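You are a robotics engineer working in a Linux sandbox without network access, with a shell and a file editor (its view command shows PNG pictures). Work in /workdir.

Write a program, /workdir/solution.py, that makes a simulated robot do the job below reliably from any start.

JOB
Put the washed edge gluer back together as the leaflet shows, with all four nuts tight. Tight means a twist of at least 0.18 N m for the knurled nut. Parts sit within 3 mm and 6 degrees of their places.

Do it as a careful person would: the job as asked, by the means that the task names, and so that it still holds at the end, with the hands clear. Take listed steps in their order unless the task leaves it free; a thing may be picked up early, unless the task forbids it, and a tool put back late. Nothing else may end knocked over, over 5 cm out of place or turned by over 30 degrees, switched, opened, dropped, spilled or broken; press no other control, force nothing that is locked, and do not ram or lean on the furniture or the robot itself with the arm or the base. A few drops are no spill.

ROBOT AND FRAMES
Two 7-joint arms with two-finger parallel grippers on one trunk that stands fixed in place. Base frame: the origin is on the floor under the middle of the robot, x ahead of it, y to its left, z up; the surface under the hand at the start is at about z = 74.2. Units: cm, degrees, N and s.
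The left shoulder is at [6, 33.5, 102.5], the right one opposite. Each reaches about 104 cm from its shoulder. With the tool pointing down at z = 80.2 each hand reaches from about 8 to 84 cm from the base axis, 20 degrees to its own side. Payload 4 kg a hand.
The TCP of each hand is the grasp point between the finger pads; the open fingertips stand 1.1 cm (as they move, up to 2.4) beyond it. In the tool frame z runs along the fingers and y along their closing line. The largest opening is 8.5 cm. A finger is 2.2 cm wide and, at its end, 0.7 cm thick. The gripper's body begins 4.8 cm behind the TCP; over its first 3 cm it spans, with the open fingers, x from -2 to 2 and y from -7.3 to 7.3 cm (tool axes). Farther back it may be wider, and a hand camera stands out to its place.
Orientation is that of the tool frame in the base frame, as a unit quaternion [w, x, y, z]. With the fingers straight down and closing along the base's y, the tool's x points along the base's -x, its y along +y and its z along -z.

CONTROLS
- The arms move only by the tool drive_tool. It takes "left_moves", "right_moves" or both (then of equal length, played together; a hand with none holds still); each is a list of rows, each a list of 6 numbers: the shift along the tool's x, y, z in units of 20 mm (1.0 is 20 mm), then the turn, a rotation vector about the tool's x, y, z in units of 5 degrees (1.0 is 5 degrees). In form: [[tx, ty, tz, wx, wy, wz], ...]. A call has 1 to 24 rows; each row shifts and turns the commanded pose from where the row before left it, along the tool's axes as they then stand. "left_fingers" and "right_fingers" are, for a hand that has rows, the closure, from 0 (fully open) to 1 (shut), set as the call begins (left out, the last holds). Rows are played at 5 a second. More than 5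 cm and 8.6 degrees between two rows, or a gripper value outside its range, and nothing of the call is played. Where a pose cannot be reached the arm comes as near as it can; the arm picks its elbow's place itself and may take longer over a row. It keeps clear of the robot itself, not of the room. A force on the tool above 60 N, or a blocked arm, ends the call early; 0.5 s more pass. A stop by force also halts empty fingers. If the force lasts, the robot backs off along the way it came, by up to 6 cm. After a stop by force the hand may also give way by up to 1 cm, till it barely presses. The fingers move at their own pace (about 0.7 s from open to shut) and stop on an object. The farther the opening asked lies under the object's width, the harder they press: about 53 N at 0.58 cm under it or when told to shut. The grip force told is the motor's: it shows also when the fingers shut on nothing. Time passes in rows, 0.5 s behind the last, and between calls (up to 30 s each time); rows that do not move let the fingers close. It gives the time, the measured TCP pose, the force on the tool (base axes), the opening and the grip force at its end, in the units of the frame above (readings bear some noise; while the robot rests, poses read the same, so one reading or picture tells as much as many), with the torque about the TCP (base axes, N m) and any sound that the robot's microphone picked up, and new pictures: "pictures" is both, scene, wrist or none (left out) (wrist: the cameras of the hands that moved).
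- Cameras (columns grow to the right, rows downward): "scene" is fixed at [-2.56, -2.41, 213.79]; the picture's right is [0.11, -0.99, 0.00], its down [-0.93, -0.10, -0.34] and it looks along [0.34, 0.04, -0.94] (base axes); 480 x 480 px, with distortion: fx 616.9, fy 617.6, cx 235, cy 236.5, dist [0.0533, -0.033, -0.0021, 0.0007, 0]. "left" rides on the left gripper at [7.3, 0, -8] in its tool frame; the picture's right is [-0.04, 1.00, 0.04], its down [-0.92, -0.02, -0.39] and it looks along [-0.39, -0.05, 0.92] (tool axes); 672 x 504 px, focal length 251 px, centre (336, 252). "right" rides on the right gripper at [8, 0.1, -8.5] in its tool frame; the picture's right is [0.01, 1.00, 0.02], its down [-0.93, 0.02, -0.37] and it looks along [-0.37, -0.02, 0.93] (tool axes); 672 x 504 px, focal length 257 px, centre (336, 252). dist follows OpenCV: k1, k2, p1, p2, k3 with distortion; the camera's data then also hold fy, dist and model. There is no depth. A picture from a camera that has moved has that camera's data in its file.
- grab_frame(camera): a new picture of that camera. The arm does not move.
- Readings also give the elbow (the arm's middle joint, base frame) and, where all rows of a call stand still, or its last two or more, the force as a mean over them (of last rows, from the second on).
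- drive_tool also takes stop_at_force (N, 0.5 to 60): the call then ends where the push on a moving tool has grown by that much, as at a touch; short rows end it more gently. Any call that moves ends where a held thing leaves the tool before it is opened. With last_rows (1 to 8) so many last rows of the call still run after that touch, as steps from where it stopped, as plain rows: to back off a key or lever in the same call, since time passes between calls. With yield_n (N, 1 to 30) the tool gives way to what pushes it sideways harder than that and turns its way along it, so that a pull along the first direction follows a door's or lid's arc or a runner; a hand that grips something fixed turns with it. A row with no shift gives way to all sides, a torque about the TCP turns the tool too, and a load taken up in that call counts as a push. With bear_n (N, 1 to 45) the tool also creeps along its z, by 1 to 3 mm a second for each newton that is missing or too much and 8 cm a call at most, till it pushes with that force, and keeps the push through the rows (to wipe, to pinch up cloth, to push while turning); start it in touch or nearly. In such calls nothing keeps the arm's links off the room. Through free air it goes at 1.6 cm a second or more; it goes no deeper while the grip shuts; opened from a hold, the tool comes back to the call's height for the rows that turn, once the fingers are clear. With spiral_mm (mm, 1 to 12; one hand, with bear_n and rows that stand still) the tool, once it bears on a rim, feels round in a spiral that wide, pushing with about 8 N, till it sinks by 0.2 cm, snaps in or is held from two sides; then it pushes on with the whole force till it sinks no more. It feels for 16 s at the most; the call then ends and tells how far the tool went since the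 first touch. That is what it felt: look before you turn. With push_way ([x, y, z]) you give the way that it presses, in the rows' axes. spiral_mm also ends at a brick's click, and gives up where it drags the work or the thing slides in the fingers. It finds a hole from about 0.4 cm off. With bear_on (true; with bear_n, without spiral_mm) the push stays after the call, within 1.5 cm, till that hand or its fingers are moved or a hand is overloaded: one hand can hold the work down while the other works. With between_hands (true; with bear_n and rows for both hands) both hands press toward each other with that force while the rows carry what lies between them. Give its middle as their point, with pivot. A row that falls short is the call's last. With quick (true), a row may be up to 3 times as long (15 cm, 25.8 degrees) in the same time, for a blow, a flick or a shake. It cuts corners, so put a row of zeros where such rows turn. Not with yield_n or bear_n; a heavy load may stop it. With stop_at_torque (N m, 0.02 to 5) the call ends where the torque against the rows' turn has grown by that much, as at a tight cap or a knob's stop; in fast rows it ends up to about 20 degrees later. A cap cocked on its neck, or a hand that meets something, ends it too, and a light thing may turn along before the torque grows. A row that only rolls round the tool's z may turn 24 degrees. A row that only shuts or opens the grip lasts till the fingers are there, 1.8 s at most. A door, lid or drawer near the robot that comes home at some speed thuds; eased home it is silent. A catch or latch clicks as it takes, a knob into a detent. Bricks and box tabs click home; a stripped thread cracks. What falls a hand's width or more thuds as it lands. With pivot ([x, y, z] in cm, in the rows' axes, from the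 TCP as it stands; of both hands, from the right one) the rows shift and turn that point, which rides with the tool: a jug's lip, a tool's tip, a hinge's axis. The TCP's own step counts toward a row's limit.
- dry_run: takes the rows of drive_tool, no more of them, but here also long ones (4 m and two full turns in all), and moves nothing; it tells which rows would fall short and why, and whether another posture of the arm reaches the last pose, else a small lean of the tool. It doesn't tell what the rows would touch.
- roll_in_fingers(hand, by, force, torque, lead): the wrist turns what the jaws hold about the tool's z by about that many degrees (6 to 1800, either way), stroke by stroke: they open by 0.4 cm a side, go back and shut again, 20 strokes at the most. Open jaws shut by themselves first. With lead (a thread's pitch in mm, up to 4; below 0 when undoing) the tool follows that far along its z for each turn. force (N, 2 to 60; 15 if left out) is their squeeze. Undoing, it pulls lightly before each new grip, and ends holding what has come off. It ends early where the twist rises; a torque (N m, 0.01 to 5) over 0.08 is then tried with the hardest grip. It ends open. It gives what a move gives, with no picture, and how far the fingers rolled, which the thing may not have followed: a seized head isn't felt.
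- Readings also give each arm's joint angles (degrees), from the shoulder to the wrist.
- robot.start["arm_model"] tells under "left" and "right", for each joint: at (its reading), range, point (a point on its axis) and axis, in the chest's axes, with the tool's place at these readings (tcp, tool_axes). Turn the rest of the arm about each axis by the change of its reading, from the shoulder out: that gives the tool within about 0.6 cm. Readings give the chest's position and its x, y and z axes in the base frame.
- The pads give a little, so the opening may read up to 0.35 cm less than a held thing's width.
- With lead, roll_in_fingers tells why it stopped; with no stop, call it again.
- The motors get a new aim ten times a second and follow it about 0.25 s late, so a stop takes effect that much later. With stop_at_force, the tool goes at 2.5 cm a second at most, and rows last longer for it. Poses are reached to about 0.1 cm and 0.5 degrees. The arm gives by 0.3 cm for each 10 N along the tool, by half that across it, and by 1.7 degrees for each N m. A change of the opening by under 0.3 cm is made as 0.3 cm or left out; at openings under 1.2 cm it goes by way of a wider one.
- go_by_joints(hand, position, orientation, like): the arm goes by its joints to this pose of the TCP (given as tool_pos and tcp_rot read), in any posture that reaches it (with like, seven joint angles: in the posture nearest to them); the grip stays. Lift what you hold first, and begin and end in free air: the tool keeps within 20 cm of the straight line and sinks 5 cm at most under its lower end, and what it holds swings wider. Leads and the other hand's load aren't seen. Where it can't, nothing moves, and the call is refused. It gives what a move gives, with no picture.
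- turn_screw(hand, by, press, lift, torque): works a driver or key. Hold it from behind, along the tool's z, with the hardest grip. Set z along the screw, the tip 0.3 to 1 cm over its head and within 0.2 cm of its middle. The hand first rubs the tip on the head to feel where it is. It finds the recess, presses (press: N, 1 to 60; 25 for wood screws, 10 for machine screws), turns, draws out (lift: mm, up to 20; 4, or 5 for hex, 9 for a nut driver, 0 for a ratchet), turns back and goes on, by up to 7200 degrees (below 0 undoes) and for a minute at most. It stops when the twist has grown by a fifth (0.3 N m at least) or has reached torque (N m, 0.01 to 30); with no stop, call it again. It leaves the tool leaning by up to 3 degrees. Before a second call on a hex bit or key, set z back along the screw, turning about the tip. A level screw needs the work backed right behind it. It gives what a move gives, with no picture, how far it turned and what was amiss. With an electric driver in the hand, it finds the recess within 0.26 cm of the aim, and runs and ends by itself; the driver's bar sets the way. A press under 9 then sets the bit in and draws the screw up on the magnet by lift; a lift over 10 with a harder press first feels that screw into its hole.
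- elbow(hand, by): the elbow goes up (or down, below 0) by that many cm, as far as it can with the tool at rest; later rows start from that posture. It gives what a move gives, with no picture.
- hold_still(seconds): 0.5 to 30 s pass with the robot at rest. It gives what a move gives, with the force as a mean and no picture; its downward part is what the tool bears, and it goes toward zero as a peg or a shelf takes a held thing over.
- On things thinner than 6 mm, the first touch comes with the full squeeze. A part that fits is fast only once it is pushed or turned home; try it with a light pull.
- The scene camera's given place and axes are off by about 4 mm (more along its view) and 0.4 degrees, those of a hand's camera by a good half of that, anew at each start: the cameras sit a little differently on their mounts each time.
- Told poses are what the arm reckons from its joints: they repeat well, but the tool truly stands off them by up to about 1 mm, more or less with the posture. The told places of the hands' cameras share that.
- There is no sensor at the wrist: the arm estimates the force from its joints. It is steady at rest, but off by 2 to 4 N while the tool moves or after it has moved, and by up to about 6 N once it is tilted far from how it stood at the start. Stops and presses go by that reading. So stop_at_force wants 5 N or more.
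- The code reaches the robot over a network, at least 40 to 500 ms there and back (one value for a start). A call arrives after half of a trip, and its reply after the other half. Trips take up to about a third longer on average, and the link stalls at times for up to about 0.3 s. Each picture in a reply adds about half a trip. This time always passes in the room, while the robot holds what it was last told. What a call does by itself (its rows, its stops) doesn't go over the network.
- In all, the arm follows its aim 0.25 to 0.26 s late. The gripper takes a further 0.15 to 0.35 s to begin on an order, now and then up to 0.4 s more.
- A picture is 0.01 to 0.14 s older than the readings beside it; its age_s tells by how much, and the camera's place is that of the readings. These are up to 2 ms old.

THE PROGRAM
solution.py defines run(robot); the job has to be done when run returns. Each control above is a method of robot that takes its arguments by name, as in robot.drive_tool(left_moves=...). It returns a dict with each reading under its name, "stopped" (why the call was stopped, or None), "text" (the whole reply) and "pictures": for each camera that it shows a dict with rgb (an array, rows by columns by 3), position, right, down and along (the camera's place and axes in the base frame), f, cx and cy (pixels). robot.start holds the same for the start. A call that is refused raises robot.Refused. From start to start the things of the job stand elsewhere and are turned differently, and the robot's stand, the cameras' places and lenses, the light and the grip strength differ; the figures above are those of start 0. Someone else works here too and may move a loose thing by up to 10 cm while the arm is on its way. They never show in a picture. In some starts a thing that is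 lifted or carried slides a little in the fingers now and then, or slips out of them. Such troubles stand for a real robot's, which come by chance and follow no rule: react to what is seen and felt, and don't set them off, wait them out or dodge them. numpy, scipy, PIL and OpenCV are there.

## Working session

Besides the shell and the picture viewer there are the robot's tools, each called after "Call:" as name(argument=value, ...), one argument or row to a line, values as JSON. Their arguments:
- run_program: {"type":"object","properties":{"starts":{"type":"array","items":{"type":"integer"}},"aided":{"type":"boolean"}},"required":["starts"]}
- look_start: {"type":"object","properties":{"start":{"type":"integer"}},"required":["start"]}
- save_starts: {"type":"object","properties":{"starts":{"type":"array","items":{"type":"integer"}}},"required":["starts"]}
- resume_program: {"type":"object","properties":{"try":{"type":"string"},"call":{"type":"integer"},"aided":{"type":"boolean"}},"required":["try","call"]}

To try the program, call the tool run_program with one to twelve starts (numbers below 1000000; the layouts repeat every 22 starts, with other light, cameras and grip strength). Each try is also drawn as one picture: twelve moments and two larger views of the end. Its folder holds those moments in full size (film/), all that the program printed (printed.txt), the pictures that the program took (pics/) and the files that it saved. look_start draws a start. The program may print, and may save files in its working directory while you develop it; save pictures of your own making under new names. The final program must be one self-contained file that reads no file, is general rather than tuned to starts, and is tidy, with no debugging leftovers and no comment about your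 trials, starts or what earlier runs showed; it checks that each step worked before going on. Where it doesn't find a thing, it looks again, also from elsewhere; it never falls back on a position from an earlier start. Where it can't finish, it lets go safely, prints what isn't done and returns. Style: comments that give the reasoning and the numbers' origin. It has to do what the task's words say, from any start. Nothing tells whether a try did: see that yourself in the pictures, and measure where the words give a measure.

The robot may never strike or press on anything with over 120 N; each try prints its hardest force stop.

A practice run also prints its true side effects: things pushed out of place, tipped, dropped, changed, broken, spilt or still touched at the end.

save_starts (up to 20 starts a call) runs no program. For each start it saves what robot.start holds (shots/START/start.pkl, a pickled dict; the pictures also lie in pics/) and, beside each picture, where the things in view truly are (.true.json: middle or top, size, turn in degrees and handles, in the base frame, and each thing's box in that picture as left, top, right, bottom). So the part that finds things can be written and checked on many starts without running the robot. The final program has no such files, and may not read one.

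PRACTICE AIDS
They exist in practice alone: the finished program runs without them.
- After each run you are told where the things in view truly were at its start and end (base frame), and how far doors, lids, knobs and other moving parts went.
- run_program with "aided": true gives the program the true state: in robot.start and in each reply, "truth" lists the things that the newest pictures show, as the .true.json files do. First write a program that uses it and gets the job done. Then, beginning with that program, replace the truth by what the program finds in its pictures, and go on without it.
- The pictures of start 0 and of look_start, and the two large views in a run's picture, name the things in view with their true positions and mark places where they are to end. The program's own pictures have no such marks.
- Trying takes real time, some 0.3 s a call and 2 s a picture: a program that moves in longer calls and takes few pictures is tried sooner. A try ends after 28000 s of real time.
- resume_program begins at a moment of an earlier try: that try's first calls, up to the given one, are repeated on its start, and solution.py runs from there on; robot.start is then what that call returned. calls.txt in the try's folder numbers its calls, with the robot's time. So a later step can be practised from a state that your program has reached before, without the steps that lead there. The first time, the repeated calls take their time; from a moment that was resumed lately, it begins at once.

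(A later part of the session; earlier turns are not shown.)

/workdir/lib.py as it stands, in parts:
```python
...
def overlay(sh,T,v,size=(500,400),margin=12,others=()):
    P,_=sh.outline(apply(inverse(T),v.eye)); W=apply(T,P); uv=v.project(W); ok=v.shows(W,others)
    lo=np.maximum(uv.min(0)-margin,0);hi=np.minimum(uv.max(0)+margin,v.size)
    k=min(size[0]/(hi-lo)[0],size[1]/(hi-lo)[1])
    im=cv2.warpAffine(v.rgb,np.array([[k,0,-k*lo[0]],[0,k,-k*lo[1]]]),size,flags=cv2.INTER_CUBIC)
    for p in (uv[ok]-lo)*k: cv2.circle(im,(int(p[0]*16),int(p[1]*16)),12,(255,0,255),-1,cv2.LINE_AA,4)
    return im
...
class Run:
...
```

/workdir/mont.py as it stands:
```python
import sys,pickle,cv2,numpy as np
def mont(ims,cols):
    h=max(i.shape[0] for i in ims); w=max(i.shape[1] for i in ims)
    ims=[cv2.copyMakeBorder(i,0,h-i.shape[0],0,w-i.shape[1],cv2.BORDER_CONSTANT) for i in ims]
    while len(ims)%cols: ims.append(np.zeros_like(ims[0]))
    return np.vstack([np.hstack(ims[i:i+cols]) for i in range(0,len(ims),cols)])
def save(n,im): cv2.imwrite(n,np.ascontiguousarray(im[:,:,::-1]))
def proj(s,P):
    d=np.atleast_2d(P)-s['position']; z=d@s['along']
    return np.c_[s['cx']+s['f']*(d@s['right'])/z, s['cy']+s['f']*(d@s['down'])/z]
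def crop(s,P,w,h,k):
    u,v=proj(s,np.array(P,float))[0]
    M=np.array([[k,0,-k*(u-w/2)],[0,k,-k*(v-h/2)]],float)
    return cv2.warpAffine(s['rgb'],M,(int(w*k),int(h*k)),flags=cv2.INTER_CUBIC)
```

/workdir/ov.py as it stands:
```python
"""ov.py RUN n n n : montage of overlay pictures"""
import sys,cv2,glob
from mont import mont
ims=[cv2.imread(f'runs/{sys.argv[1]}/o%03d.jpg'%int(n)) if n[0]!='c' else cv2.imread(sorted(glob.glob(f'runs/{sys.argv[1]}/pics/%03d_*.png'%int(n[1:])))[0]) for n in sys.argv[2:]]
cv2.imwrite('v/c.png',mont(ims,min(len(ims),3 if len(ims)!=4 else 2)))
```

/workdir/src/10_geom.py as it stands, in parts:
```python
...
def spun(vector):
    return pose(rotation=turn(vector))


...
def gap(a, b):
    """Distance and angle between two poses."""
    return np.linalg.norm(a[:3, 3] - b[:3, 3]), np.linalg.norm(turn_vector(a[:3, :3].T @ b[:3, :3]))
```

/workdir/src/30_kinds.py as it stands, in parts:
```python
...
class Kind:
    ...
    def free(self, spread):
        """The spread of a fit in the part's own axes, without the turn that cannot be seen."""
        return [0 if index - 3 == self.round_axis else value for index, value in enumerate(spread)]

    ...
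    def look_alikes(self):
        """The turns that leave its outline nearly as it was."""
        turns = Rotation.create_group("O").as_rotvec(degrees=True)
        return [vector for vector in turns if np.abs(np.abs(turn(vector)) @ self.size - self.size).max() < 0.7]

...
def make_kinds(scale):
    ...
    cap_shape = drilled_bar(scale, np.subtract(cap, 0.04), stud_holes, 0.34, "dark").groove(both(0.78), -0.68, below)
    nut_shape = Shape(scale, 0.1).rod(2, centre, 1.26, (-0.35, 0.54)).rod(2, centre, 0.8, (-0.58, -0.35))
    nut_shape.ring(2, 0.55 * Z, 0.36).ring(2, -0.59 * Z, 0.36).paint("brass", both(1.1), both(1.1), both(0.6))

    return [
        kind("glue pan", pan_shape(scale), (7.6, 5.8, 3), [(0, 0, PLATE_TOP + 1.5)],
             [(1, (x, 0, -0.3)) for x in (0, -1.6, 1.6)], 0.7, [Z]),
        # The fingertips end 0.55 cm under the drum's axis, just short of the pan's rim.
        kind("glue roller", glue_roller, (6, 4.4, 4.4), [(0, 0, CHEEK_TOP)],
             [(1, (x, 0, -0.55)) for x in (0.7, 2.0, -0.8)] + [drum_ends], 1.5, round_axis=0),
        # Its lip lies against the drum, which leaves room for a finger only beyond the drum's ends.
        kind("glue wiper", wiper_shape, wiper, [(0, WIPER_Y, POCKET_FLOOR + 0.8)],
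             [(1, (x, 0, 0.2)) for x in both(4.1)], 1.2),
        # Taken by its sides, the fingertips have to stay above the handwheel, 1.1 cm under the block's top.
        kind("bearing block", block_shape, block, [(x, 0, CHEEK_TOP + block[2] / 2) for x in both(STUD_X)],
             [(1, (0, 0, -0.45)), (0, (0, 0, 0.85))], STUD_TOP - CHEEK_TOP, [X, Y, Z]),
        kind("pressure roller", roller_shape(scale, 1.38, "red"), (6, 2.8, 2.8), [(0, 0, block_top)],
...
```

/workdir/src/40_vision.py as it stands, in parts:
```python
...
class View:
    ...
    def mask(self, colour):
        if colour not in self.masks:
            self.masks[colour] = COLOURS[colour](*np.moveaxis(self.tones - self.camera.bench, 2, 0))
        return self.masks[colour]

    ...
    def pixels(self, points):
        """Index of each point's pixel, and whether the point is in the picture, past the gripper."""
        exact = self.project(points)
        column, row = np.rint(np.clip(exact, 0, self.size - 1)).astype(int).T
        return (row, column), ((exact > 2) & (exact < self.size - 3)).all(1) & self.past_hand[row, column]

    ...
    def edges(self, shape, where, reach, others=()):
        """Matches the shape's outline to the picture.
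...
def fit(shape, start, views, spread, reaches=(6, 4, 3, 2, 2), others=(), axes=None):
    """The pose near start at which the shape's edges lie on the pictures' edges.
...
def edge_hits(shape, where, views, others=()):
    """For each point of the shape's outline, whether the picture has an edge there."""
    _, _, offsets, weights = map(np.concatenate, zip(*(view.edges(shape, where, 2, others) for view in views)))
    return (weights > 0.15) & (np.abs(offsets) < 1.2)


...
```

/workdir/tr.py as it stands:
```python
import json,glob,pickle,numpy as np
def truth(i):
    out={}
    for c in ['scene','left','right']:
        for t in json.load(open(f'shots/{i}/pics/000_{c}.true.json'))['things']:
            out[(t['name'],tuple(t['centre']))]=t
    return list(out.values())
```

```bash
cd /workdir && grep -n "wiper\|TROUBLE" runs/015_start15/log.txt | cut -c1-200 | head -40; sed -n '/c9[0-9] /,/c16[0-9] /p' runs/015_start15/log.txt | cut -c1-220 | head -70
```

```text
7:c41 93s found glue wiper 0.98 <[73.16 -9.48 73.79] yaw -60.9 tilt 0.0> vs truth [0.02 -0.01 -0.01] yaw -61 tilt 0
44:c83 212s plan glue wiper 171.18 left <[-4.33 0.00 2.81] yaw 0.0 tilt 168.0> 
45:c87 221s take glue wiper left moved [0.02 0.15] like 0.96 vs truth [0.01 -0.00 -0.01] yaw -61 tilt 0 #13
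60:c112 283s TROUBLE the glue wiper does not sit right
62:c113 286s plan glue wiper 92.91 left <[-3.82 0.00 2.64] yaw 0.0 tilt 180.0> 
63:c117 293s take glue wiper left moved [0.00 0.00] like 0.72 vs truth [0.01 1.09 -0.10] yaw -90 tilt 7 #21
78:c134 323s TROUBLE the glue wiper does not go into its seat
80:c149 350s found glue wiper 0.97 <[43.19 24.97 73.79] yaw -37.3 tilt 0.0> vs truth [0.02 -0.05 -0.01] yaw -37 tilt 0
82:c161 386s inspect glue wiper 0.98 <[43.17 24.96 73.80] yaw -37.3 tilt 0.2> vs truth [0.01 -0.06 0.00] yaw -37 tilt 0 #29
83:c161 386s plan glue wiper 62.43 left <[-3.82 0.00 2.64] yaw 0.0 tilt 180.0> 
84:c166 399s take glue wiper left moved [0.02 0.11] like 0.95 vs truth [0.03 -0.07 -0.01] yaw -37 tilt 0 #30
116:c213 516s TROUBLE the bearing block did not come up
285:c553 1940s TROUBLE the feed table did not come up
298:c586 2037s TROUBLE stopped in row 4 (left hand): the held thing left the tool; the commanded pose is now the measured one
310:c619 2141s TROUBLE it found no way there; nothing moved
311:c621 2142s TROUBLE it found no way there; nothing moved
312:c623 2143s TROUBLE it found no way there; nothing moved
313:c625 2145s TROUBLE it found no way there; nothing moved
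314:c627 2146s TROUBLE it found no way there; nothing moved
315:c629 2148s TROUBLE it found no way there; nothing moved
c90 227s  width 0.93 0.90 65.40
c91 227s  held kept [-0.01 -0.04 -0.03] 0.30 [0.92 0.87 0.78] like 0.95 w 0.03 vs truth [0.01 0.02 0.01] yaw -61 tilt 0 #14
c92 230s  lifted [0.10 0.60 -3.90]
c96 237s  held kept [-0.02 -0.04 -0.05] 0.24 [0.95 0.90 0.78] like 0.97 w 0.03 vs truth [-0.06 -0.02 -0.01] yaw -92 tilt 0 #15
c96 237s  frame [-0.03 0.01 0.03] 0.06 0.88 #16
c98 243s  seated [0.01 -0.11 1.07] [0.90 -1.90 1.60]
c99 250s    ! drive_tool stopped in row 10 (left hand): it sank and bears again, or is held from two sides; the commanded pose is now t
c99 250s  FELT [-0.19 -0.75 -0.07] [1.60 1.80 -0.20] {"left joints allow a turn about the tool's z of": [140.0, -290.0], 'the left tool went since the first touch': [-0.19, -0.65, -1.14], 'stopped in row 10 (left hand)':
c104 256s  frame [-0.00 -0.05 0.00] 0.02 0.82 #17
c104 256s  check  [-0.28 0.00 -0.35] 2.53 0.86 vs truth [-0.02 1.20 -0.72] yaw -90 tilt 7 #18
c112 283s  frame [0.01 0.02 0.01] 0.01 0.79 #19
c112 283s  check AGAIN [-0.16 0.02 0.26] 6.56 0.80 vs truth [-0.10 0.29 -0.80] yaw -92 tilt 0 #20
c112 283s TROUBLE the glue wiper does not sit right
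c113 286s --- checkpoint, real 356 s
c113 286s plan glue wiper 92.91 left <[-3.82 0.00 2.64] yaw 0.0 tilt 180.0> 
c117 293s take glue wiper left moved [0.00 0.00] like 0.72 vs truth [0.01 1.09 -0.10] yaw -90 tilt 7 #21
c117 293s  way_round [98 39]
c119 297s  down [0.01 0.02 0.06]
c120 300s  width 0.93 0.90 65.30
c121 300s  held kept [-0.00 0.11 -0.04] 0.32 [0.75 0.70 0.55] like 0.78 w 0.03 vs truth [-0.12 1.09 -0.05] yaw -89 tilt 7 #22
c122 302s  lifted [0.40 0.70 -3.40]
c126 306s  held SLID [1.03 0.09 0.24] 2.80 [0.70 0.66 0.73] like 0.93 w 0.03 vs truth [-0.08 -0.05 -0.07] yaw -92 tilt 1 #23
c126 306s  frame [-0.01 0.00 0.01] 0.01 0.85 #24
c127 310s  seated [0.02 0.05 4.39] [-0.70 -1.30 2.80]
c129 312s  held kept [-0.01 0.00 0.00] 0.15 [0.88 0.80 0.76] like 0.93 w 0.03 vs truth [-0.02 -0.02 -0.05] yaw -91 tilt 2 #25
c129 312s  frame [0.02 0.04 0.03] 0.05 0.82 #26
c130 315s  seated [0.02 0.06 4.41] [1.00 -0.70 0.90]
c132 317s  held kept [0.01 -0.01 -0.04] 0.17 [0.92 0.86 0.78] like 0.96 w 0.03 vs truth [-0.07 -0.03 -0.02] yaw -92 tilt 2 #27
c132 317s  frame [0.00 -0.03 -0.00] 0.02 0.85 #28
c133 320s  seated [-0.06 -0.01 4.45] [-0.30 1.50 0.60]
c134 323s TROUBLE the glue wiper does not go into its seat
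c143 343s --- checkpoint, real 415 s
c149 350s found glue wiper 0.97 <[43.19 24.97 73.79] yaw -37.3 tilt 0.0> vs truth [0.02 -0.05 -0.01] yaw -37 tilt 0
c161 386s  way_round [750 762 607 911 329 491 553 497]
```

```bash
cd /workdir && python ov.py 015_start15 15 16 18 21 23 24 && sed -n 82,125p runs/015_start15/log.txt | cut -c1-200; grep -h -A8 "take glue wiper" runs/01[45]_*/log.txt | grep "seated\|FELT" | cut -c1-150
```

```text
c161 386s inspect glue wiper 0.98 <[43.17 24.96 73.80] yaw -37.3 tilt 0.2> vs truth [0.01 -0.06 0.00] yaw -37 tilt 0 #29
c161 386s plan glue wiper 62.43 left <[-3.82 0.00 2.64] yaw 0.0 tilt 180.0> 
c166 399s take glue wiper left moved [0.02 0.11] like 0.95 vs truth [0.03 -0.07 -0.01] yaw -37 tilt 0 #30
c166 399s  way_round [145 73]
c168 404s  down [0.01 0.04 0.00]
c169 406s  width 0.93 0.90 66.10
c170 406s  held kept [-0.02 -0.00 -0.06] 0.07 [0.90 0.84 0.71] like 0.94 w 0.03 vs truth [0.02 -0.05 0.05] yaw -37 tilt 0 #31
c171 409s  lifted [0.60 -0.30 -2.60]
c175 415s  held kept [-0.02 -0.03 0.04] 0.16 [0.91 0.86 0.71] like 0.95 w 0.03 vs truth [-0.00 -0.04 0.04] yaw -92 tilt 0 #32
c175 415s  frame [-0.01 0.01 0.02] 0.00 0.81 #33
c177 423s  seated [-0.02 -0.01 0.00] [-2.00 1.10 4.10]
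c182 429s  frame [0.02 -0.00 0.01] 0.00 0.75 #34
c182 429s  check  [0.00 0.03 -0.01] 0.72 0.92 vs truth [0.02 -0.05 -0.09] yaw -92 tilt 0 #35
c182 429s --- checkpoint, real 490 s
c182 429s plan bearing block 4.97 left <[0.00 0.00 1.35] yaw 0.0 tilt 180.0> 
c186 447s take bearing block left moved [0.03 0.33] like 0.98 vs truth [-0.02 -0.00 0.06] #36
c188 452s  down [0.09 -0.08 0.10]
c189 454s  width 6.53 6.53 64.50
c190 454s  held kept [-0.03 0.06 0.04] 0.47 [0.96 0.91 0.81] like 0.97 w 0.00 vs truth [0.04 -0.02 0.02] #37
c191 457s  lifted [-1.00 -0.60 -4.20]
c195 472s  held kept [-0.02 0.07 0.02] 0.14 [0.97 0.92 0.81] like 0.90 w 0.00 vs truth [-0.06 0.02 0.02] #38
c195 472s  frame [-0.01 0.01 0.00] 0.02 0.85 #39
c197 477s  seated [0.07 -0.04 5.36] [0.70 0.30 -2.60]
c198 484s    ! drive_tool stopped in row 10 (left hand): it sank and bears again, or is held from two sides; the commanded pose is now t
c198 484s  FELT [0.06 0.05 0.06] [-0.20 1.00 -3.00] {"left joints allow a turn about the tool's z of": [140.0, -290.0], 'the left tool went since the first touch': [-0.02, 0.08, -4.39], 'stopped in ro
c203 491s  frame [-0.00 -0.01 0.03] 0.01 0.82 #40
c203 491s  check  [0.01 0.06 0.03] 0.19 0.92 vs truth [-0.02 0.00 0.02] #41
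c203 491s --- checkpoint, real 548 s
c203 491s plan bearing block 6.16 right <[0.00 0.00 1.35] yaw 0.0 tilt 180.0> 
c208 506s take bearing block right moved [0.01 0.39] like 0.98 vs truth [-0.02 -0.03 0.06] #42
c210 510s  down [-0.02 -0.03 0.07]
c211 512s  width 6.56 6.53 64.20
c212 512s  held kept [-0.02 0.01 0.04] 0.44 [0.97 0.92 0.82] like 0.97 w 0.03 vs truth [-0.01 -0.04 0.02] #43
c213 516s    ! drive_tool stopped in row 8 (right hand): the held thing left the tool; the commanded pose is now the measured one
c213 516s TROUBLE the bearing block did not come up
c215 518s --- checkpoint, real 568 s
c221 531s found bearing block 0.92 <[60.84 -14.39 73.79] yaw -123.0 tilt 90.0> vs truth [0.04 0.01 -0.01] yaw -84 tilt 90
c233 575s  way_round [827 827 827 827]
c233 575s inspect bearing block 0.95 <[60.86 -14.39 73.74] yaw -86.9 tilt 89.2> vs truth [0.06 0.01 -0.06] yaw -84 tilt 90 #44
c233 575s plan bearing block 94.51 right <[-1.53 0.00 -0.45] yaw 0.0 tilt 54.0> [DETOUR <[40.00 4.00 74.76] yaw 122.3 tilt 180.0>]
c238 587s take bearing block right moved [0.06 0.01] like 0.99 vs truth [0.05 -0.04 -0.01] yaw -84 tilt 90 #45
c240 592s  down [0.06 0.07 0.03]
c241 594s  width 6.53 6.53 64.50
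c242 594s  held kept [-0.01 -0.04 0.08] 0.15 [0.95 0.90 0.78] like 0.95 w 0.00 vs truth [0.08 0.02 -0.07] yaw -84 tilt 90 #46
c98 277s  seated [0.02 0.02 0.02] [-2.00 -1.50 3.50]
c100 296s  seated [0.10 -0.10 0.77] [-1.50 -1.10 1.30]
c101 301s  FELT [0.03 0.02 0.08] [-1.80 -1.10 0.80] {"left joints allow a turn about the tool's z of": [170.0, -270.0], 'the left tool went since the 
c130 380s  seated [0.06 -0.03 0.05] [0.20 -2.20 4.60]
c98 247s  seated [0.04 -0.01 0.06] [-1.90 0.80 4.80]
c109 278s  seated [-0.00 0.00 0.05] [0.50 0.20 0.20]
c98 249s  seated [0.05 -0.05 0.05] [-0.20 -0.10 -1.50]
c99 248s  seated [0.06 0.02 0.06] [0.40 2.50 5.20]
c98 264s  seated [0.03 0.05 0.06] [-0.60 -0.50 4.90]
c98 264s  seated [0.04 -0.07 0.02] [0.90 0.20 7.50]
c98 285s  seated [0.02 -0.04 0.14] [0.90 -0.90 2.50]
c99 262s  seated [0.02 0.02 0.25] [-0.10 0.90 0.50]
c98 243s  seated [0.01 -0.11 1.07] [0.90 -1.90 1.60]
c127 310s  seated [0.02 0.05 4.39] [-0.70 -1.30 2.80]
c177 423s  seated [-0.02 -0.01 0.00] [-2.00 1.10 4.10]
c99 244s  seated [0.03 0.02 0.12] [-0.40 -0.20 7.30]
c98 265s  seated [0.06 0.00 0.08] [0.80 1.50 2.80]
c99 272s  seated [0.08 0.04 0.09] [-0.20 1.40 4.80]
c98 258s  seated [-0.01 -0.05 0.02] [-0.20 1.70 6.90]
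c99 281s  seated [0.01 -0.03 0.88] [-0.60 0.20 -0.80]
```

View /workdir/v/c.png

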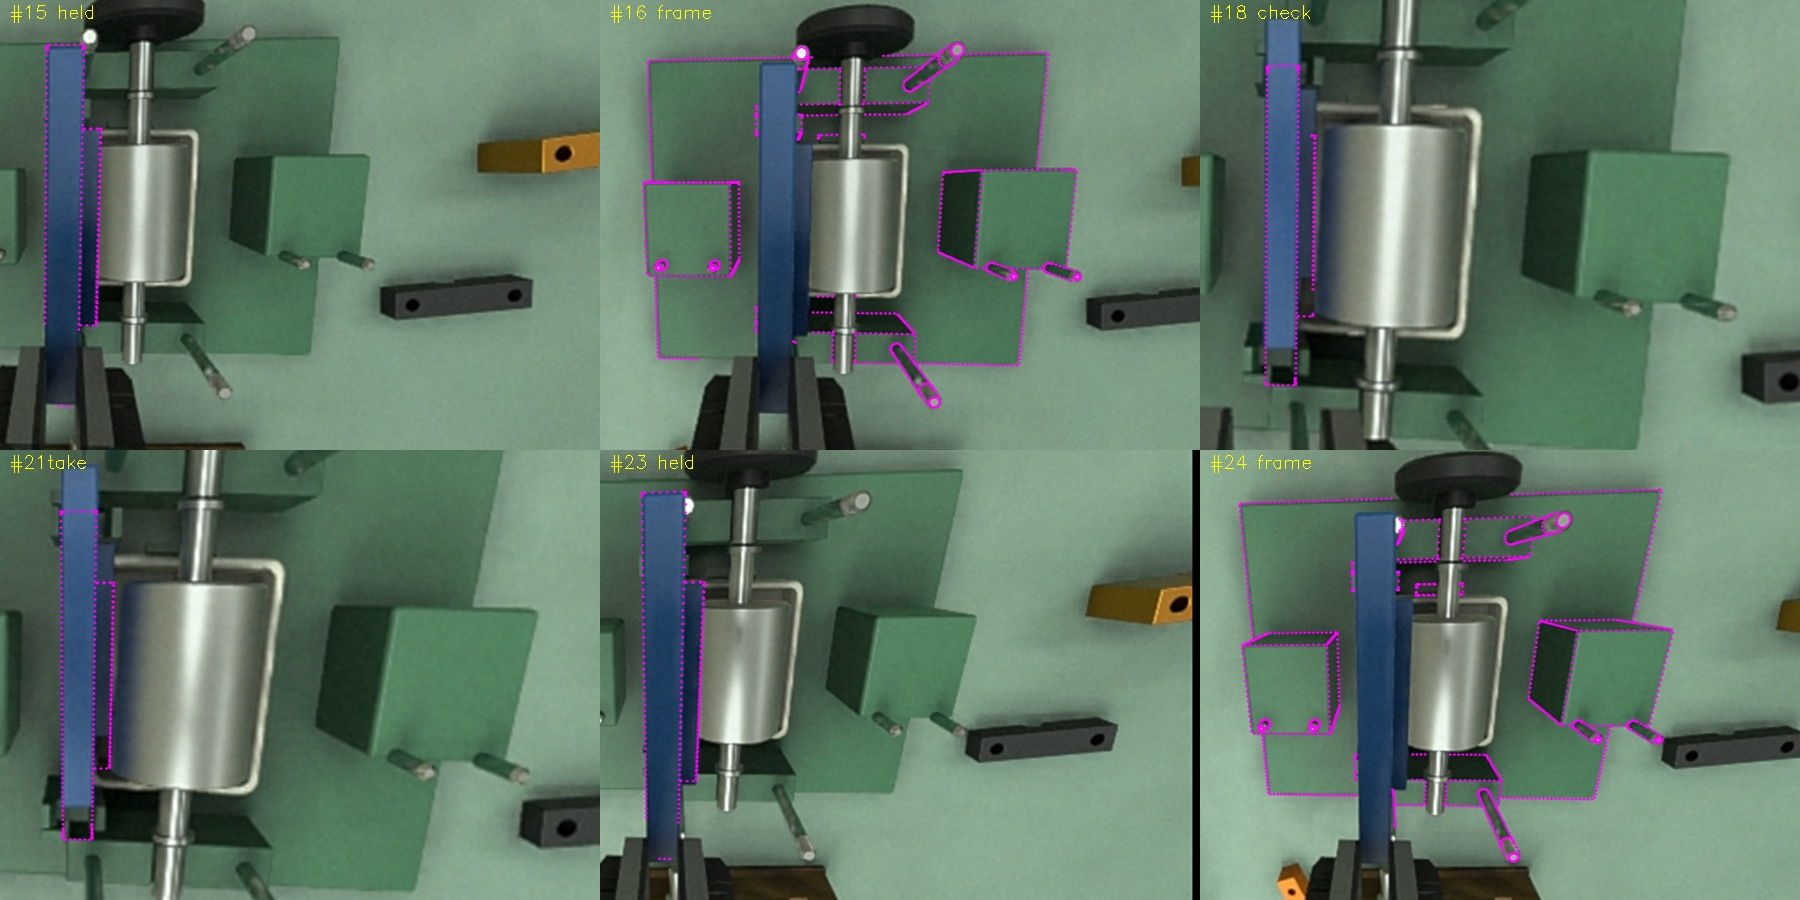

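```bash
cd /workdir && sed -n 278,318p runs/015_start15/log.txt | cut -c1-220; sed -n '610,625p' runs/015_start15/calls.txt | cut -c1-330; ls runs/015_start15/*.pkl | tr '\n' ' '
```

```text
c544 1924s plan feed table 3.68 left <[-0.00 -0.75 1.84] yaw 90.0 tilt 180.0> 
c548 1930s take feed table left moved [0.03 0.01] like 0.97 vs truth [0.06 0.00 0.02] yaw -91 tilt 0 #109
c548 1930s  way_round [152 120]
c550 1935s  down [-0.04 -0.01 0.12]
c551 1938s  width 5.25 5.22 64.80
c552 1938s  held kept [-0.02 0.00 0.05] 0.17 [0.91 0.86 0.77] like 0.95 w 0.03 vs truth [0.04 0.00 -0.03] yaw -91 tilt 0 #110
c553 1940s    ! drive_tool stopped in row 8 (left hand): the held thing left the tool; the commanded pose is now the measured one
c553 1940s TROUBLE the feed table did not come up
c555 1943s --- checkpoint, real 2402 s
c562 1957s found feed table 0.97 <[38.82 -11.06 73.42] yaw -39.6 tilt 0.0> vs truth [0.02 -0.06 0.02] yaw -40 tilt 0
c574 2003s  way_round [702 660 660 820]
c574 2003s inspect feed table 0.97 <[38.82 -11.05 73.37] yaw -39.6 tilt 0.2> vs truth [0.02 -0.05 -0.03] yaw -40 tilt 0 #111
c574 2003s plan feed table 6.14 left <[-0.00 -0.75 1.84] yaw 90.0 tilt 180.0> 
c580 2026s take feed table left moved [0.02 0.01] like 0.98 vs truth [0.02 -0.03 0.02] yaw -40 tilt 0 #112
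c580 2026s  way_round [153 120]
c582 2031s  down [-0.11 -0.01 0.05]
c583 2033s  width 5.25 5.22 64.60
c584 2033s  held kept [-0.01 -0.02 0.06] 0.15 [0.93 0.88 0.78] like 0.95 w 0.03 vs truth [-0.00 -0.03 -0.04] yaw -40 tilt 0 #113
c585 2036s  lifted [-1.40 0.50 -3.70]
c586 2037s    ! drive_tool stopped in row 4 (left hand): the held thing left the tool; the commanded pose is now the measured one
c586 2037s TROUBLE stopped in row 4 (left hand): the held thing left the tool; the commanded pose is now the measured one
c588 2039s --- checkpoint, real 2484 s
c595 2055s found feed table 0.97 <[54.54 -16.89 73.42] yaw -175.9 tilt 180.0> vs truth [0.04 0.01 0.02] yaw -176 tilt 180
c607 2104s  way_round [682 645 645 811]
c607 2104s inspect feed table 0.96 <[54.57 -16.89 73.35] yaw -175.9 tilt 179.9> vs truth [0.07 0.01 -0.05] yaw -176 tilt 180 #114
c607 2104s plan feed table 94.57 right <[0.36 0.00 -1.78] yaw 0.0 tilt 36.0> [DETOUR <[40.00 1.00 75.66] yaw -50.0 tilt 90.0>]
c612 2129s take feed table right moved [0.11 0.04] like 0.96 vs truth [-0.03 -0.01 0.02] yaw -176 tilt 180 #115
c612 2129s  way_round [166 135]
c614 2133s  down [-0.02 0.06 0.01]
c615 2135s  width 7.07 7.09 64.60
c616 2135s  held kept [0.01 0.01 0.11] 0.48 [0.88 0.83 0.73] like 0.86 w -0.02 vs truth [0.03 -0.00 -0.08] yaw -176 tilt 180 #116
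c617 2138s  lifted [-0.30 -0.70 -1.20]
c619 2141s TROUBLE it found no way there; nothing moved
c621 2142s TROUBLE it found no way there; nothing moved
c623 2143s TROUBLE it found no way there; nothing moved
c625 2145s TROUBLE it found no way there; nothing moved
c627 2146s TROUBLE it found no way there; nothing moved
c629 2148s TROUBLE it found no way there; nothing moved
c629 2148s Traceback (most recent call last):
  File "solution.py", line 1579, in run
    try: _run(Spy(robot))
610 2124.9 s go_by_joints
611 2128.7 s drive_tool
612 2128.8 s grab_frame
613 2130.6 s drive_tool
614 2133.2 s drive_tool
615 2135.4 s drive_tool
616 2135.6 s grab_frame
617 2138.0 s drive_tool
618 2140.7 s drive_tool
619 2142.0 s drive_tool
620 2143.4 s drive_tool
621 2144.8 s drive_tool
622 2146.2 s drive_tool
623 2147.6 s drive_tool
runs/015_start15/end.pkl runs/015_start15/state_113.pkl runs/015_start15/state_143.pkl runs/015_start15/state_182.pkl runs/015_start15/state_203.pkl runs/015_start15/state_215.pkl runs/015_start15/state_250.pkl runs/015_start15/state_291.pkl runs/015_start15/state_311.pkl runs/015_start15/state_341.pkl runs/015_start15/state_371.pkl runs/015_start15/state_401.pkl runs/015_start15/state_42.pkl runs/015_start15/state_430.pkl runs/015_start15/state_459.pkl runs/015_start15/state_475.pkl runs/015_start15/state_524.pkl runs/015_start15/state_544.pkl runs/015_start15/state_555.pkl runs/015_start15/state_588.pkl runs/015_start15/state_63.pkl runs/015_start15/state_83.pkl runs/015_start15/views.pkl 
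```

```bash
cd /workdir && for r in runs/015_*; do echo $r; grep -B1 " way_round" $r/log.txt | grep -v "^--" | awk '{printf "%s", ($3=="way_round"? " " $0 "\n" : $3" "$4" "$5)}' | cut -c1-100 | head -8 | tr '\n' '|'; echo; done | cut -c1-700
```

```text
runs/015_start12
take glue wiper c87 256s  way_round [233 105]|found knurled nut c245 674s  way_round [276 274 436 440 438 440 273 276]|take delivery table c369 1698s  way_round [159 127]|take feed table c389 1742s  way_round [155 122]|
runs/015_start13
take glue wiper c88 239s  way_round [235 169]|found knurled nut c339 1458s  way_round [271 273 435 427 428 431 264 271]|take delivery table c375 1756s  way_round [128 96]|take feed table c395 1804s  way_round [138 106]|
runs/015_start14
take glue wiper c88 259s  way_round [186 197]|found glue wiper c108 321s  way_round [722 874 773 896 388 390 409 384]|take glue wiper c114 342s  way_round [186 200]|found glue wiper c134 403s  way_round [721 887 591 901 401 378 382 380]|take glue wiper c140 424s  way_round [185 207]|found glue wiper c160 485s  way_round [728 872 779 897 386 389 463 488]|take glue wiper c166 506s  way_round [186 196]|found glue wiper c186 566s  way_round [711 887 732 901 444 393 399 398]|
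runs/015_start15
take glue wiper c87 221s  way_round [232 118]|take glue wiper c117 293s  way_round [98 39]|found glue wiper c161 386s  way_round [750 762 607 911 329 491 553 497]|take glue wiper c166 399s  way_round [145 73]|found bearing block c233 575s  way_round [827 827 827 827]|found bearing block c269 681s  way_round [820 820 820 820]|found knurled nut c494 1672s  way_round [302 301 477 475 477 474 300 297]|take delivery table c528 1894s  way_round [158 126]|
runs/015_start3
take glue wiper c88 221s  way_round [185 152]|found knurled nut c239 559s  way_round [278 279 454 452 454 456 274 277]|found knurled nut c333 1101s  way_round [294 295 457 458 456 457 291 292]|take delivery table c397 1565s  way_round [132 99]|take feed table c418 1612s  way_round [115 83]|
runs/015_start5
take glue wiper c87 235s  way_round [181 197]|found glue wiper c106 281s  way_round [768 881 759 946 325 359 408 360]|take glue wiper c111 296s  way_round [181 197]|found glue wiper c130 343s  way_round [805 809 799 890 270 329 409 357]|take glue wiper c135 358s  way_round [184 209]|found glue wiper c154 403s  way_round [771 798 789 852 307 325 426 374]|take glue wiper c159 419s  way_round [182 200]|found glue wiper c178 464s  way_round [756 800 768 857 307 356 418 388]|
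runs/015_start6
take glue wiper c87 237s  way_round [145 70]|take delivery table c338 1697s  way_round [156 124]|take feed table c358 1743s  way_round [153 121]|found side guide c404 1844s  way_round [448 448 448 448 191 191 191 191]|
runs/015_start7
take glue wiper c88 245s  way_round [228 121]|found bearing block c133 362s  way_round [806 806 806 806]|found bearing block c163 449s  way_round [757 757 757 757]|found bearing block c198 554s  way_round [786 786 786 786]|found bearing cap c339 895s  way_round [572 572 674 674 321 273 321 273]|found knurled nut c449 1473s  way_round [296 299 460 461 464 459 297 296]|found knurled nut c485 1589s  way_round [323 318 472 476 476 471 326 320]|take delivery table c550 2058s  way_round [132 99]|
runs/015_start8
take glue wiper c87 233s  way_round [144 142]|found pressure roller c176 447s  way_round [715 711 715 711 712 715 712 715]|take delivery table c369 1720s  way_round [151 122]|take feed table c389 1766s  way_round [145 110]|
runs/015_start9
take glue wiper c88 246s  way_round [145 123]|found knurled nut c279 944s  way_round [298 290 465 466 463 465 296 300]|take delivery table c378 1777s  way_round [136 104]|take feed table c399 1827s  way_round [149 117]|
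```

```bash
cd /workdir && cat > a8.py <<'EOF'
from lib import *
def ev(shape, where, views, others=(), k=5):
    total=0
    for view in views:
        points,_,offsets,weights=view.edges(shape,where,2,others)
        m=np.any([view.mask(c) for c,_ in shape.paints],axis=0)
        beside=cv2.dilate(m.astype(np.uint8),np.ones((k,k),np.uint8))[view.pixels(points)[0]]>0
        total+=(((weights>.15)&(np.abs(offsets)<1.2)&beside)-.35).sum()
    return total
for name in sorted(glob.glob('runs/015_*')):
    r=Run(name[5:]); out=[]
    for n,tag,T,idx in r.shots:
        line=[l for l in r.log if l.endswith('#%d'%n)][0]
        for kn in ('glue wiper','feed table','glue roller'):
            if tag in('take',) and kn in line and len(out)<5:
                k=r.kinds[kn]; v=[r.view(idx)]
                res=[]
                for vec in (0*Z,180*Z):
                    w=fit(k.shape,T@spun(vec),v,[.2,.2,0,0,0,1],axes=T@spun(vec))
                    res.append((int((edge_hits(k.shape,w,v)-.35).sum()),int(ev(k.shape,w,v))))
                out.append((kn[5:],res))
    print(name,out)
    for n,tag,T,idx in r.shots:
        line=[l for l in r.log if l.endswith('#%d'%n)][0]
        if tag=='inspect':
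            k=[k for kn,k in r.kinds.items() if kn in line][0]
            if k.name=='glue wiper' and n>18 and '15' not in name[-2:]: continue
            ids=[i for i in r.meta if i<=idx][-3:]; v=[r.view(i) for i in ids]
            a=[];b=[]
            for vec in k.look_alikes():
                w=fit(k.shape,T@spun(vec),v,k.free([.5]*3+[5]*3),axes=T@spun(vec))
                a.append(int((edge_hits(k.shape,w,v)-.35).sum())); b.append(int(ev(k.shape,w,v)))
            print('    ',k.name,a,b)
EOF
python a8.py
```

```text
runs/015_start12 [('roller', [(105, 83), (11, -7)]), ('wiper', [(233, 233), (105, 99)]), ('table', [(155, 123), (122, 91)])]
     knurled nut [163, 163, 263, 263, 262, 266, 163, 165] [163, 163, 263, 263, 262, 266, 163, 165]
runs/015_start13 [('roller', [(214, 202), (80, 70)]), ('wiper', [(235, 235), (169, 102)]), ('table', [(138, 138), (106, 106)])]
     knurled nut [155, 155, 254, 253, 252, 253, 156, 155] [155, 155, 254, 253, 252, 253, 156, 155]
runs/015_start14 [('roller', [(247, 222), (120, 95)]), ('wiper', [(186, 186), (197, 145)]), ('wiper', [(186, 186), (200, 140)]), ('wiper', [(185, 185), (207, 149)]), ('wiper', [(186, 186), (196, 146)])]
     glue wiper [418, 500, 327, 548, 228, 256, 207, 330] [387, 499, 323, 548, 192, 230, 165, 297]
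     glue wiper [428, 455, 364, 556, 248, 272, 181, 347] [395, 448, 362, 556, 195, 230, 120, 299]
     glue wiper [431, 447, 344, 554, 216, 271, 300, 329] [397, 446, 338, 554, 174, 247, 272, 300]
runs/015_start15 [('roller', [(161, 127), (23, -11)]), ('wiper', [(232, 232), (118, 102)]), ('wiper', [(108, 96), (38, 22)]), ('wiper', [(145, 145), (73, 61)]), ('table', [(152, 152), (120, 120)])]
     glue wiper [534, 560, 336, 617, 229, 221, 392, 231] [513, 550, 318, 615, 178, 183, 301, 139]
     bearing block [463, 463, 463, 463] [452, 452, 452, 452]
     bearing block [498, 498, 498, 498] [494, 494, 494, 494]
     knurled nut [180, 177, 279, 280, 278, 278, 179, 176] [180, 177, 279, 280, 278, 278, 179, 176]
     feed table [390, 357, 357, 459] [384, 351, 351, 453]
     feed table [420, 395, 395, 490] [340, 314, 314, 409]
runs/015_start3 [('roller', [(209, 152), (78, 32)]), ('wiper', [(185, 185), (152, 149)]), ('table', [(115, 115), (83, 83)])]
     knurled nut [171, 173, 270, 273, 272, 272, 175, 173] [171, 173, 270, 273, 272, 272, 175, 173]
     knurled nut [169, 171, 262, 261, 264, 264, 169, 167] [169, 171, 262, 261, 264, 264, 169, 167]
runs/015_start5 [('roller', [(156, 95), (56, -6)]), ('wiper', [(181, 181), (197, 139)]), ('wiper', [(181, 181), (197, 143)]), ('wiper', [(184, 184), (209, 140)]), ('wiper', [(182, 182), (200, 144)])]
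     glue wiper [479, 550, 474, 588, 306, 293, 249, 282] [415, 545, 368, 588, 296, 272, 239, 264]
     glue wiper [533, 539, 506, 585, 350, 239, 231, 197] [420, 538, 374, 585, 343, 225, 228, 190]
     glue wiper [496, 537, 499, 498, 251, 294, 248, 255] [400, 533, 352, 493, 238, 279, 235, 247]
runs/015_start6 [('roller', [(165, 134), (97, 33)]), ('wiper', [(145, 145), (70, 62)]), ('table', [(153, 153), (121, 121)])]
     side guide [275, 275, 275, 275, 129, 129, 129, 129] [275, 275, 275, 275, 123, 123, 123, 123]
runs/015_start7 [('roller', [(248, 182), (104, 34)]), ('wiper', [(228, 228), (121, 99)]), ('table', [(139, 139), (105, 105)]), ('table', [(137, 134), (104, 101)]), ('table', [(132, 130), (100, 98)])]
     bearing block [475, 475, 475, 475] [475, 475, 475, 475]
     bearing block [413, 413, 413, 413] [413, 413, 413, 413]
     bearing block [481, 481, 481, 481] [476, 476, 476, 476]
     bearing cap [319, 319, 367, 367, 185, 157, 184, 157] [302, 302, 354, 354, 169, 148, 169, 148]
     knurled nut [160, 162, 258, 258, 255, 256, 161, 162] [160, 162, 258, 258, 255, 256, 161, 162]
     knurled nut [178, 178, 273, 276, 275, 276, 178, 177] [178, 178, 273, 276, 275, 276, 178, 177]
     feed table [349, 334, 329, 423] [341, 325, 320, 414]
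     feed table [421, 395, 395, 491] [382, 356, 356, 452]
     side guide [323, 323, 323, 323, 103, 103, 103, 103] [323, 323, 323, 323, 101, 101, 101, 101]
runs/015_start8 [('roller', [(225, 166), (132, 73)]), ('wiper', [(144, 144), (142, 84)]), ('table', [(145, 145), (110, 110)])]
     pressure roller [450, 456, 450, 456, 450, 453, 450, 453] [71, 71, 71, 71, 65, 69, 65, 69]
runs/015_start9 [('roller', [(208, 167), (121, 84)]), ('wiper', [(145, 145), (123, 63)]), ('table', [(149, 148), (117, 116)])]
     knurled nut [170, 169, 269, 264, 267, 266, 170, 168] [170, 169, 269, 264, 267, 266, 170, 168]
```

```bash
cd /workdir && python - <<'EOF'
from lib import *
s,st=pickle.load(open('runs/015_start15/end.pkl','rb'))
print(st['readings'][1]); print(st['joints'][1]['limits'])
EOF
```

```text
{'right_tool_pos': [54.06, -16.89, 99.03], 'right_tcp_rot': [0.307, -0.032, 0.951, 0.011], 'right_wrist_force': [-1.1, 0.7, -2.0], 'right_mean force': [-1.12, 0.75, -2.03], 'right_wrist_torque': [-0.22, -0.28, -0.2], 'right_width': 7.07, 'right_gripper_force': 63.7, 'right_joint angles': [84.7, 28.3, 81.8, 117.8, 127.8, -28.7, 31.0], 'right_elbow': [9.0, -12.69, 139.21], "right joints allow a turn about the tool's z of": [220.0, -180.0]}
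[[-175.  175.]
 [-126.  126.]
 [-175.  175.]
 [   2.  145.]
 [-175.  175.]
 [-117.  117.]
 [-175.  175.]]
```

```bash
cd /workdir && grep "inspect" runs/015_start5/log.txt runs/015_start14/log.txt | cut -c1-170; cat > a9.py <<'EOF'
from lib import *
r=Run('015_start5'); k=r.kinds['glue wiper']; print(np.round(k.look_alikes()))
n,tag,T,idx=[s for s in r.shots if s[1]=='inspect'][2]
ids=[i for i in r.meta if i<=idx][-3:]; v=[r.view(i) for i in ids]
ims=[]
for vec in [k.look_alikes()[i] for i in (3,1)]:
    w=fit(k.shape,T@spun(vec),v,k.free([.5]*3+[5]*3),axes=T@spun(vec)); print(gap(w,T@spun(vec)))
    ims+=[overlay(k.shape,w,x,size=(600,450)) for x in v]
cv2.imwrite('v/c.png',mont(ims,3)[:,:,::-1])
EOF
python a9.py
```

```text
runs/015_start5/log.txt:c106 281s inspect glue wiper 0.98 <[38.49 19.84 74.97] yaw 175.8 tilt 0.1> vs truth [0.01 0.02 -0.03] yaw 176 tilt 0 #14
runs/015_start5/log.txt:c130 343s inspect glue wiper 0.98 <[38.47 19.85 74.99] yaw 175.7 tilt 0.3> vs truth [-0.01 0.02 -0.01] yaw 176 tilt 0 #16
runs/015_start5/log.txt:c154 403s inspect glue wiper 0.97 <[38.48 19.83 74.99] yaw 175.7 tilt 0.4> vs truth [-0.00 0.00 -0.01] yaw 176 tilt 0 #18
runs/015_start5/log.txt:c178 464s inspect glue wiper 0.98 <[38.47 19.83 74.98] yaw 175.7 tilt 0.6> vs truth [-0.01 0.00 -0.03] yaw 176 tilt 0 #20
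runs/015_start5/log.txt:c202 524s inspect glue wiper 0.97 <[38.48 19.84 74.98] yaw 175.8 tilt 0.4> vs truth [-0.00 0.02 -0.02] yaw 176 tilt 0 #22
runs/015_start5/log.txt:c226 586s inspect glue wiper 0.98 <[38.48 19.85 74.96] yaw 175.7 tilt 0.6> vs truth [0.00 0.02 -0.04] yaw 176 tilt 0 #24
runs/015_start5/log.txt:c250 648s inspect glue wiper 0.98 <[38.48 19.84 74.98] yaw 175.7 tilt 0.2> vs truth [0.00 0.02 -0.02] yaw 176 tilt 0 #26
runs/015_start14/log.txt:c108 321s inspect glue wiper 0.98 <[58.06 8.54 73.95] yaw 161.1 tilt 0.0> vs truth [-0.06 -0.00 0.05] yaw 161 tilt 0 #14
runs/015_start14/log.txt:c134 403s inspect glue wiper 0.98 <[58.06 8.54 73.93] yaw 161.0 tilt 0.4> vs truth [-0.05 -0.00 0.03] yaw 161 tilt 0 #16
runs/015_start14/log.txt:c160 485s inspect glue wiper 0.98 <[58.05 8.54 73.97] yaw 161.1 tilt 0.3> vs truth [-0.06 -0.01 0.07] yaw 161 tilt 0 #18
runs/015_start14/log.txt:c186 566s inspect glue wiper 0.98 <[58.06 8.54 73.94] yaw 161.1 tilt 0.2> vs truth [-0.05 -0.00 0.04] yaw 161 tilt 0 #20
runs/015_start14/log.txt:c212 652s inspect glue wiper 0.98 <[58.06 8.54 73.95] yaw 161.1 tilt 0.2> vs truth [-0.05 -0.00 0.05] yaw 161 tilt 0 #22
runs/015_start14/log.txt:c238 737s inspect glue wiper 0.98 <[58.06 8.55 73.97] yaw 161.1 tilt 0.2> vs truth [-0.05 0.01 0.07] yaw 161 tilt 0 #24
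runs/015_start14/log.txt:c264 820s inspect glue wiper 0.98 <[58.06 8.54 73.96] yaw 161.1 tilt 0.5> vs truth [-0.05 -0.00 0.06] yaw 161 tilt 0 #26
[[ 180.    0.    0.]
 [   0.  180.    0.]
 [   0.    0.  180.]
 [   0.    0.    0.]
 [  90.    0.    0.]
 [ -90.    0.    0.]
 [   0.  127.  127.]
 [  -0.  127. -127.]]
(np.float64(0.041920818328529175), np.float64(0.4349717814122568))
(np.float64(0.03156467329155048), np.float64(2.114710019595934))
```

View /workdir/v/c.png

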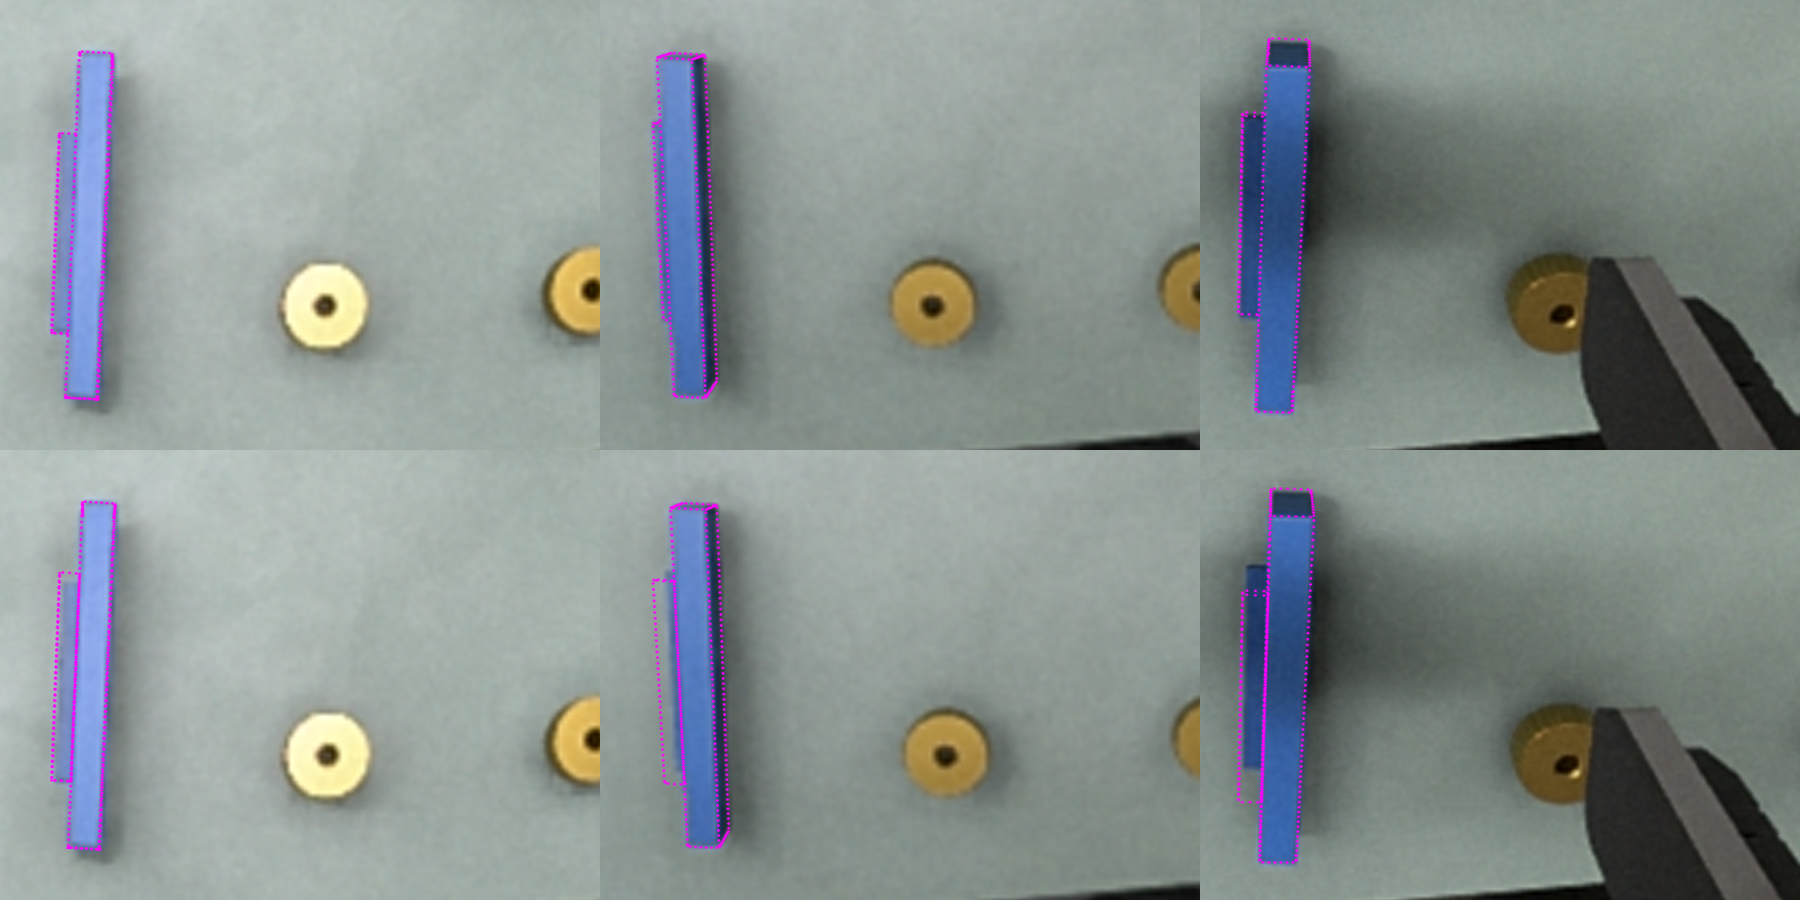

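```bash
cd /workdir && python - <<'EOF'
s=open('a8.py').read()
a=s.index('def ev'); b=s.index('for name in sorted')
s=s[:a]+'''def ev(shape, where, views, others=(), k=5):
    total=0
    for view in views:
        points,_,offsets,weights=view.edges(shape,where,2,others)
        index=view.pixels(points)[0]
        hits=(weights>.15)&(np.abs(offsets)<1.2)
        if len(shape.rods)<3: hits&=ndimage.maximum_filter(view.mask(shape.paints[0][0]),k)[index]
        cells=index[0]//3*1000+index[1]//3
        total+=len(set(cells[hits]))-1.5*len(set(cells[~hits])-set(cells[hits]))
    return total
'''+s[b:]
s=s.replace("res.append((int((edge_hits(k.shape,w,v)-.35).sum()),int(ev(k.shape,w,v))))","res.append(int(ev(k.shape,w,v)))").replace("print('    ',k.name,a,b)","print('    ',k.name,b)").replace("and n>18","and n>22")
open('a8.py','w').write(s)
EOF
python a8.py
```

```text
runs/015_start12 [('roller', [31, -94]), ('wiper', [120, 52]), ('table', [89, 58])]
     knurled nut [37, 34, 105, 104, 106, 102, 37, 36]
runs/015_start13 [('roller', [178, -12]), ('wiper', [128, 57]), ('table', [123, 84])]
     knurled nut [20, 16, 104, 105, 104, 106, 25, 26]
runs/015_start14 [('roller', [202, -10]), ('wiper', [124, 41]), ('wiper', [131, 35]), ('wiper', [127, 50]), ('wiper', [125, 43])]
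     glue wiper [162, 201, 121, 317, -2, 42, -8, -27]
     glue wiper [179, 156, 143, 330, 6, 47, -14, -22]
     glue wiper [165, 142, 129, 336, -9, 57, 82, -16]
     glue wiper [155, 197, 122, 327, -18, 53, 46, -9]
     glue wiper [129, 201, 116, 328, -56, 29, 61, -26]
runs/015_start15 [('roller', [106, -109]), ('wiper', [136, 67]), ('wiper', [82, 13]), ('wiper', [126, 46]), ('table', [154, 115])]
     glue wiper [227, 290, 174, 342, -70, -38, 69, -26]
     bearing block [223, 223, 223, 223]
     bearing block [330, 330, 330, 330]
     knurled nut [35, 33, 123, 124, 116, 123, 30, 33]
     feed table [233, 205, 201, 289]
     feed table [164, 135, 133, 226]
runs/015_start3 [('roller', [113, -27]), ('wiper', [134, 60]), ('table', [90, 53])]
     knurled nut [35, 39, 120, 123, 119, 119, 34, 36]
     knurled nut [58, 58, 109, 108, 106, 108, 49, 48]
runs/015_start5 [('roller', [74, -66]), ('wiper', [133, 42]), ('wiper', [126, 46]), ('wiper', [135, 39]), ('wiper', [132, 46])]
     glue wiper [100, 213, 110, 278, 13, 58, 19, 13]
     glue wiper [107, 208, 119, 268, 21, -17, 20, 2]
     glue wiper [77, 199, 97, 259, -1, 29, 13, 11]
     glue wiper [101, 215, 111, 269, 30, 37, 27, 0]
     glue wiper [96, 203, 111, 270, 22, -16, 21, 7]
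runs/015_start6 [('roller', [130, 1]), ('wiper', [128, 53]), ('table', [140, 101])]
     side guide [171, 171, 171, 171, 10, 10, 10, 10]
runs/015_start7 [('roller', [177, 40]), ('wiper', [117, 49]), ('table', [125, 80]), ('table', [115, 76]), ('table', [96, 59])]
     bearing block [295, 295, 295, 295]
     bearing block [279, 279, 279, 279]
     bearing block [329, 329, 329, 329]
     bearing cap [180, 180, 238, 238, 69, 52, 69, 52]
     knurled nut [28, 32, 115, 116, 120, 111, 27, 28]
     knurled nut [37, 36, 110, 111, 108, 111, 33, 40]
     feed table [221, 192, 182, 277]
     feed table [177, 150, 147, 225]
     side guide [193, 193, 193, 193, 6, 6, 6, 6]
runs/015_start8 [('roller', [153, 53]), ('wiper', [106, 45]), ('table', [123, 83])]
     pressure roller [284, 281, 284, 281, 283, 279, 283, 279]
runs/015_start9 [('roller', [142, 65]), ('wiper', [136, 56]), ('table', [126, 90])]
     knurled nut [43, 54, 117, 111, 114, 123, 51, 56]
```

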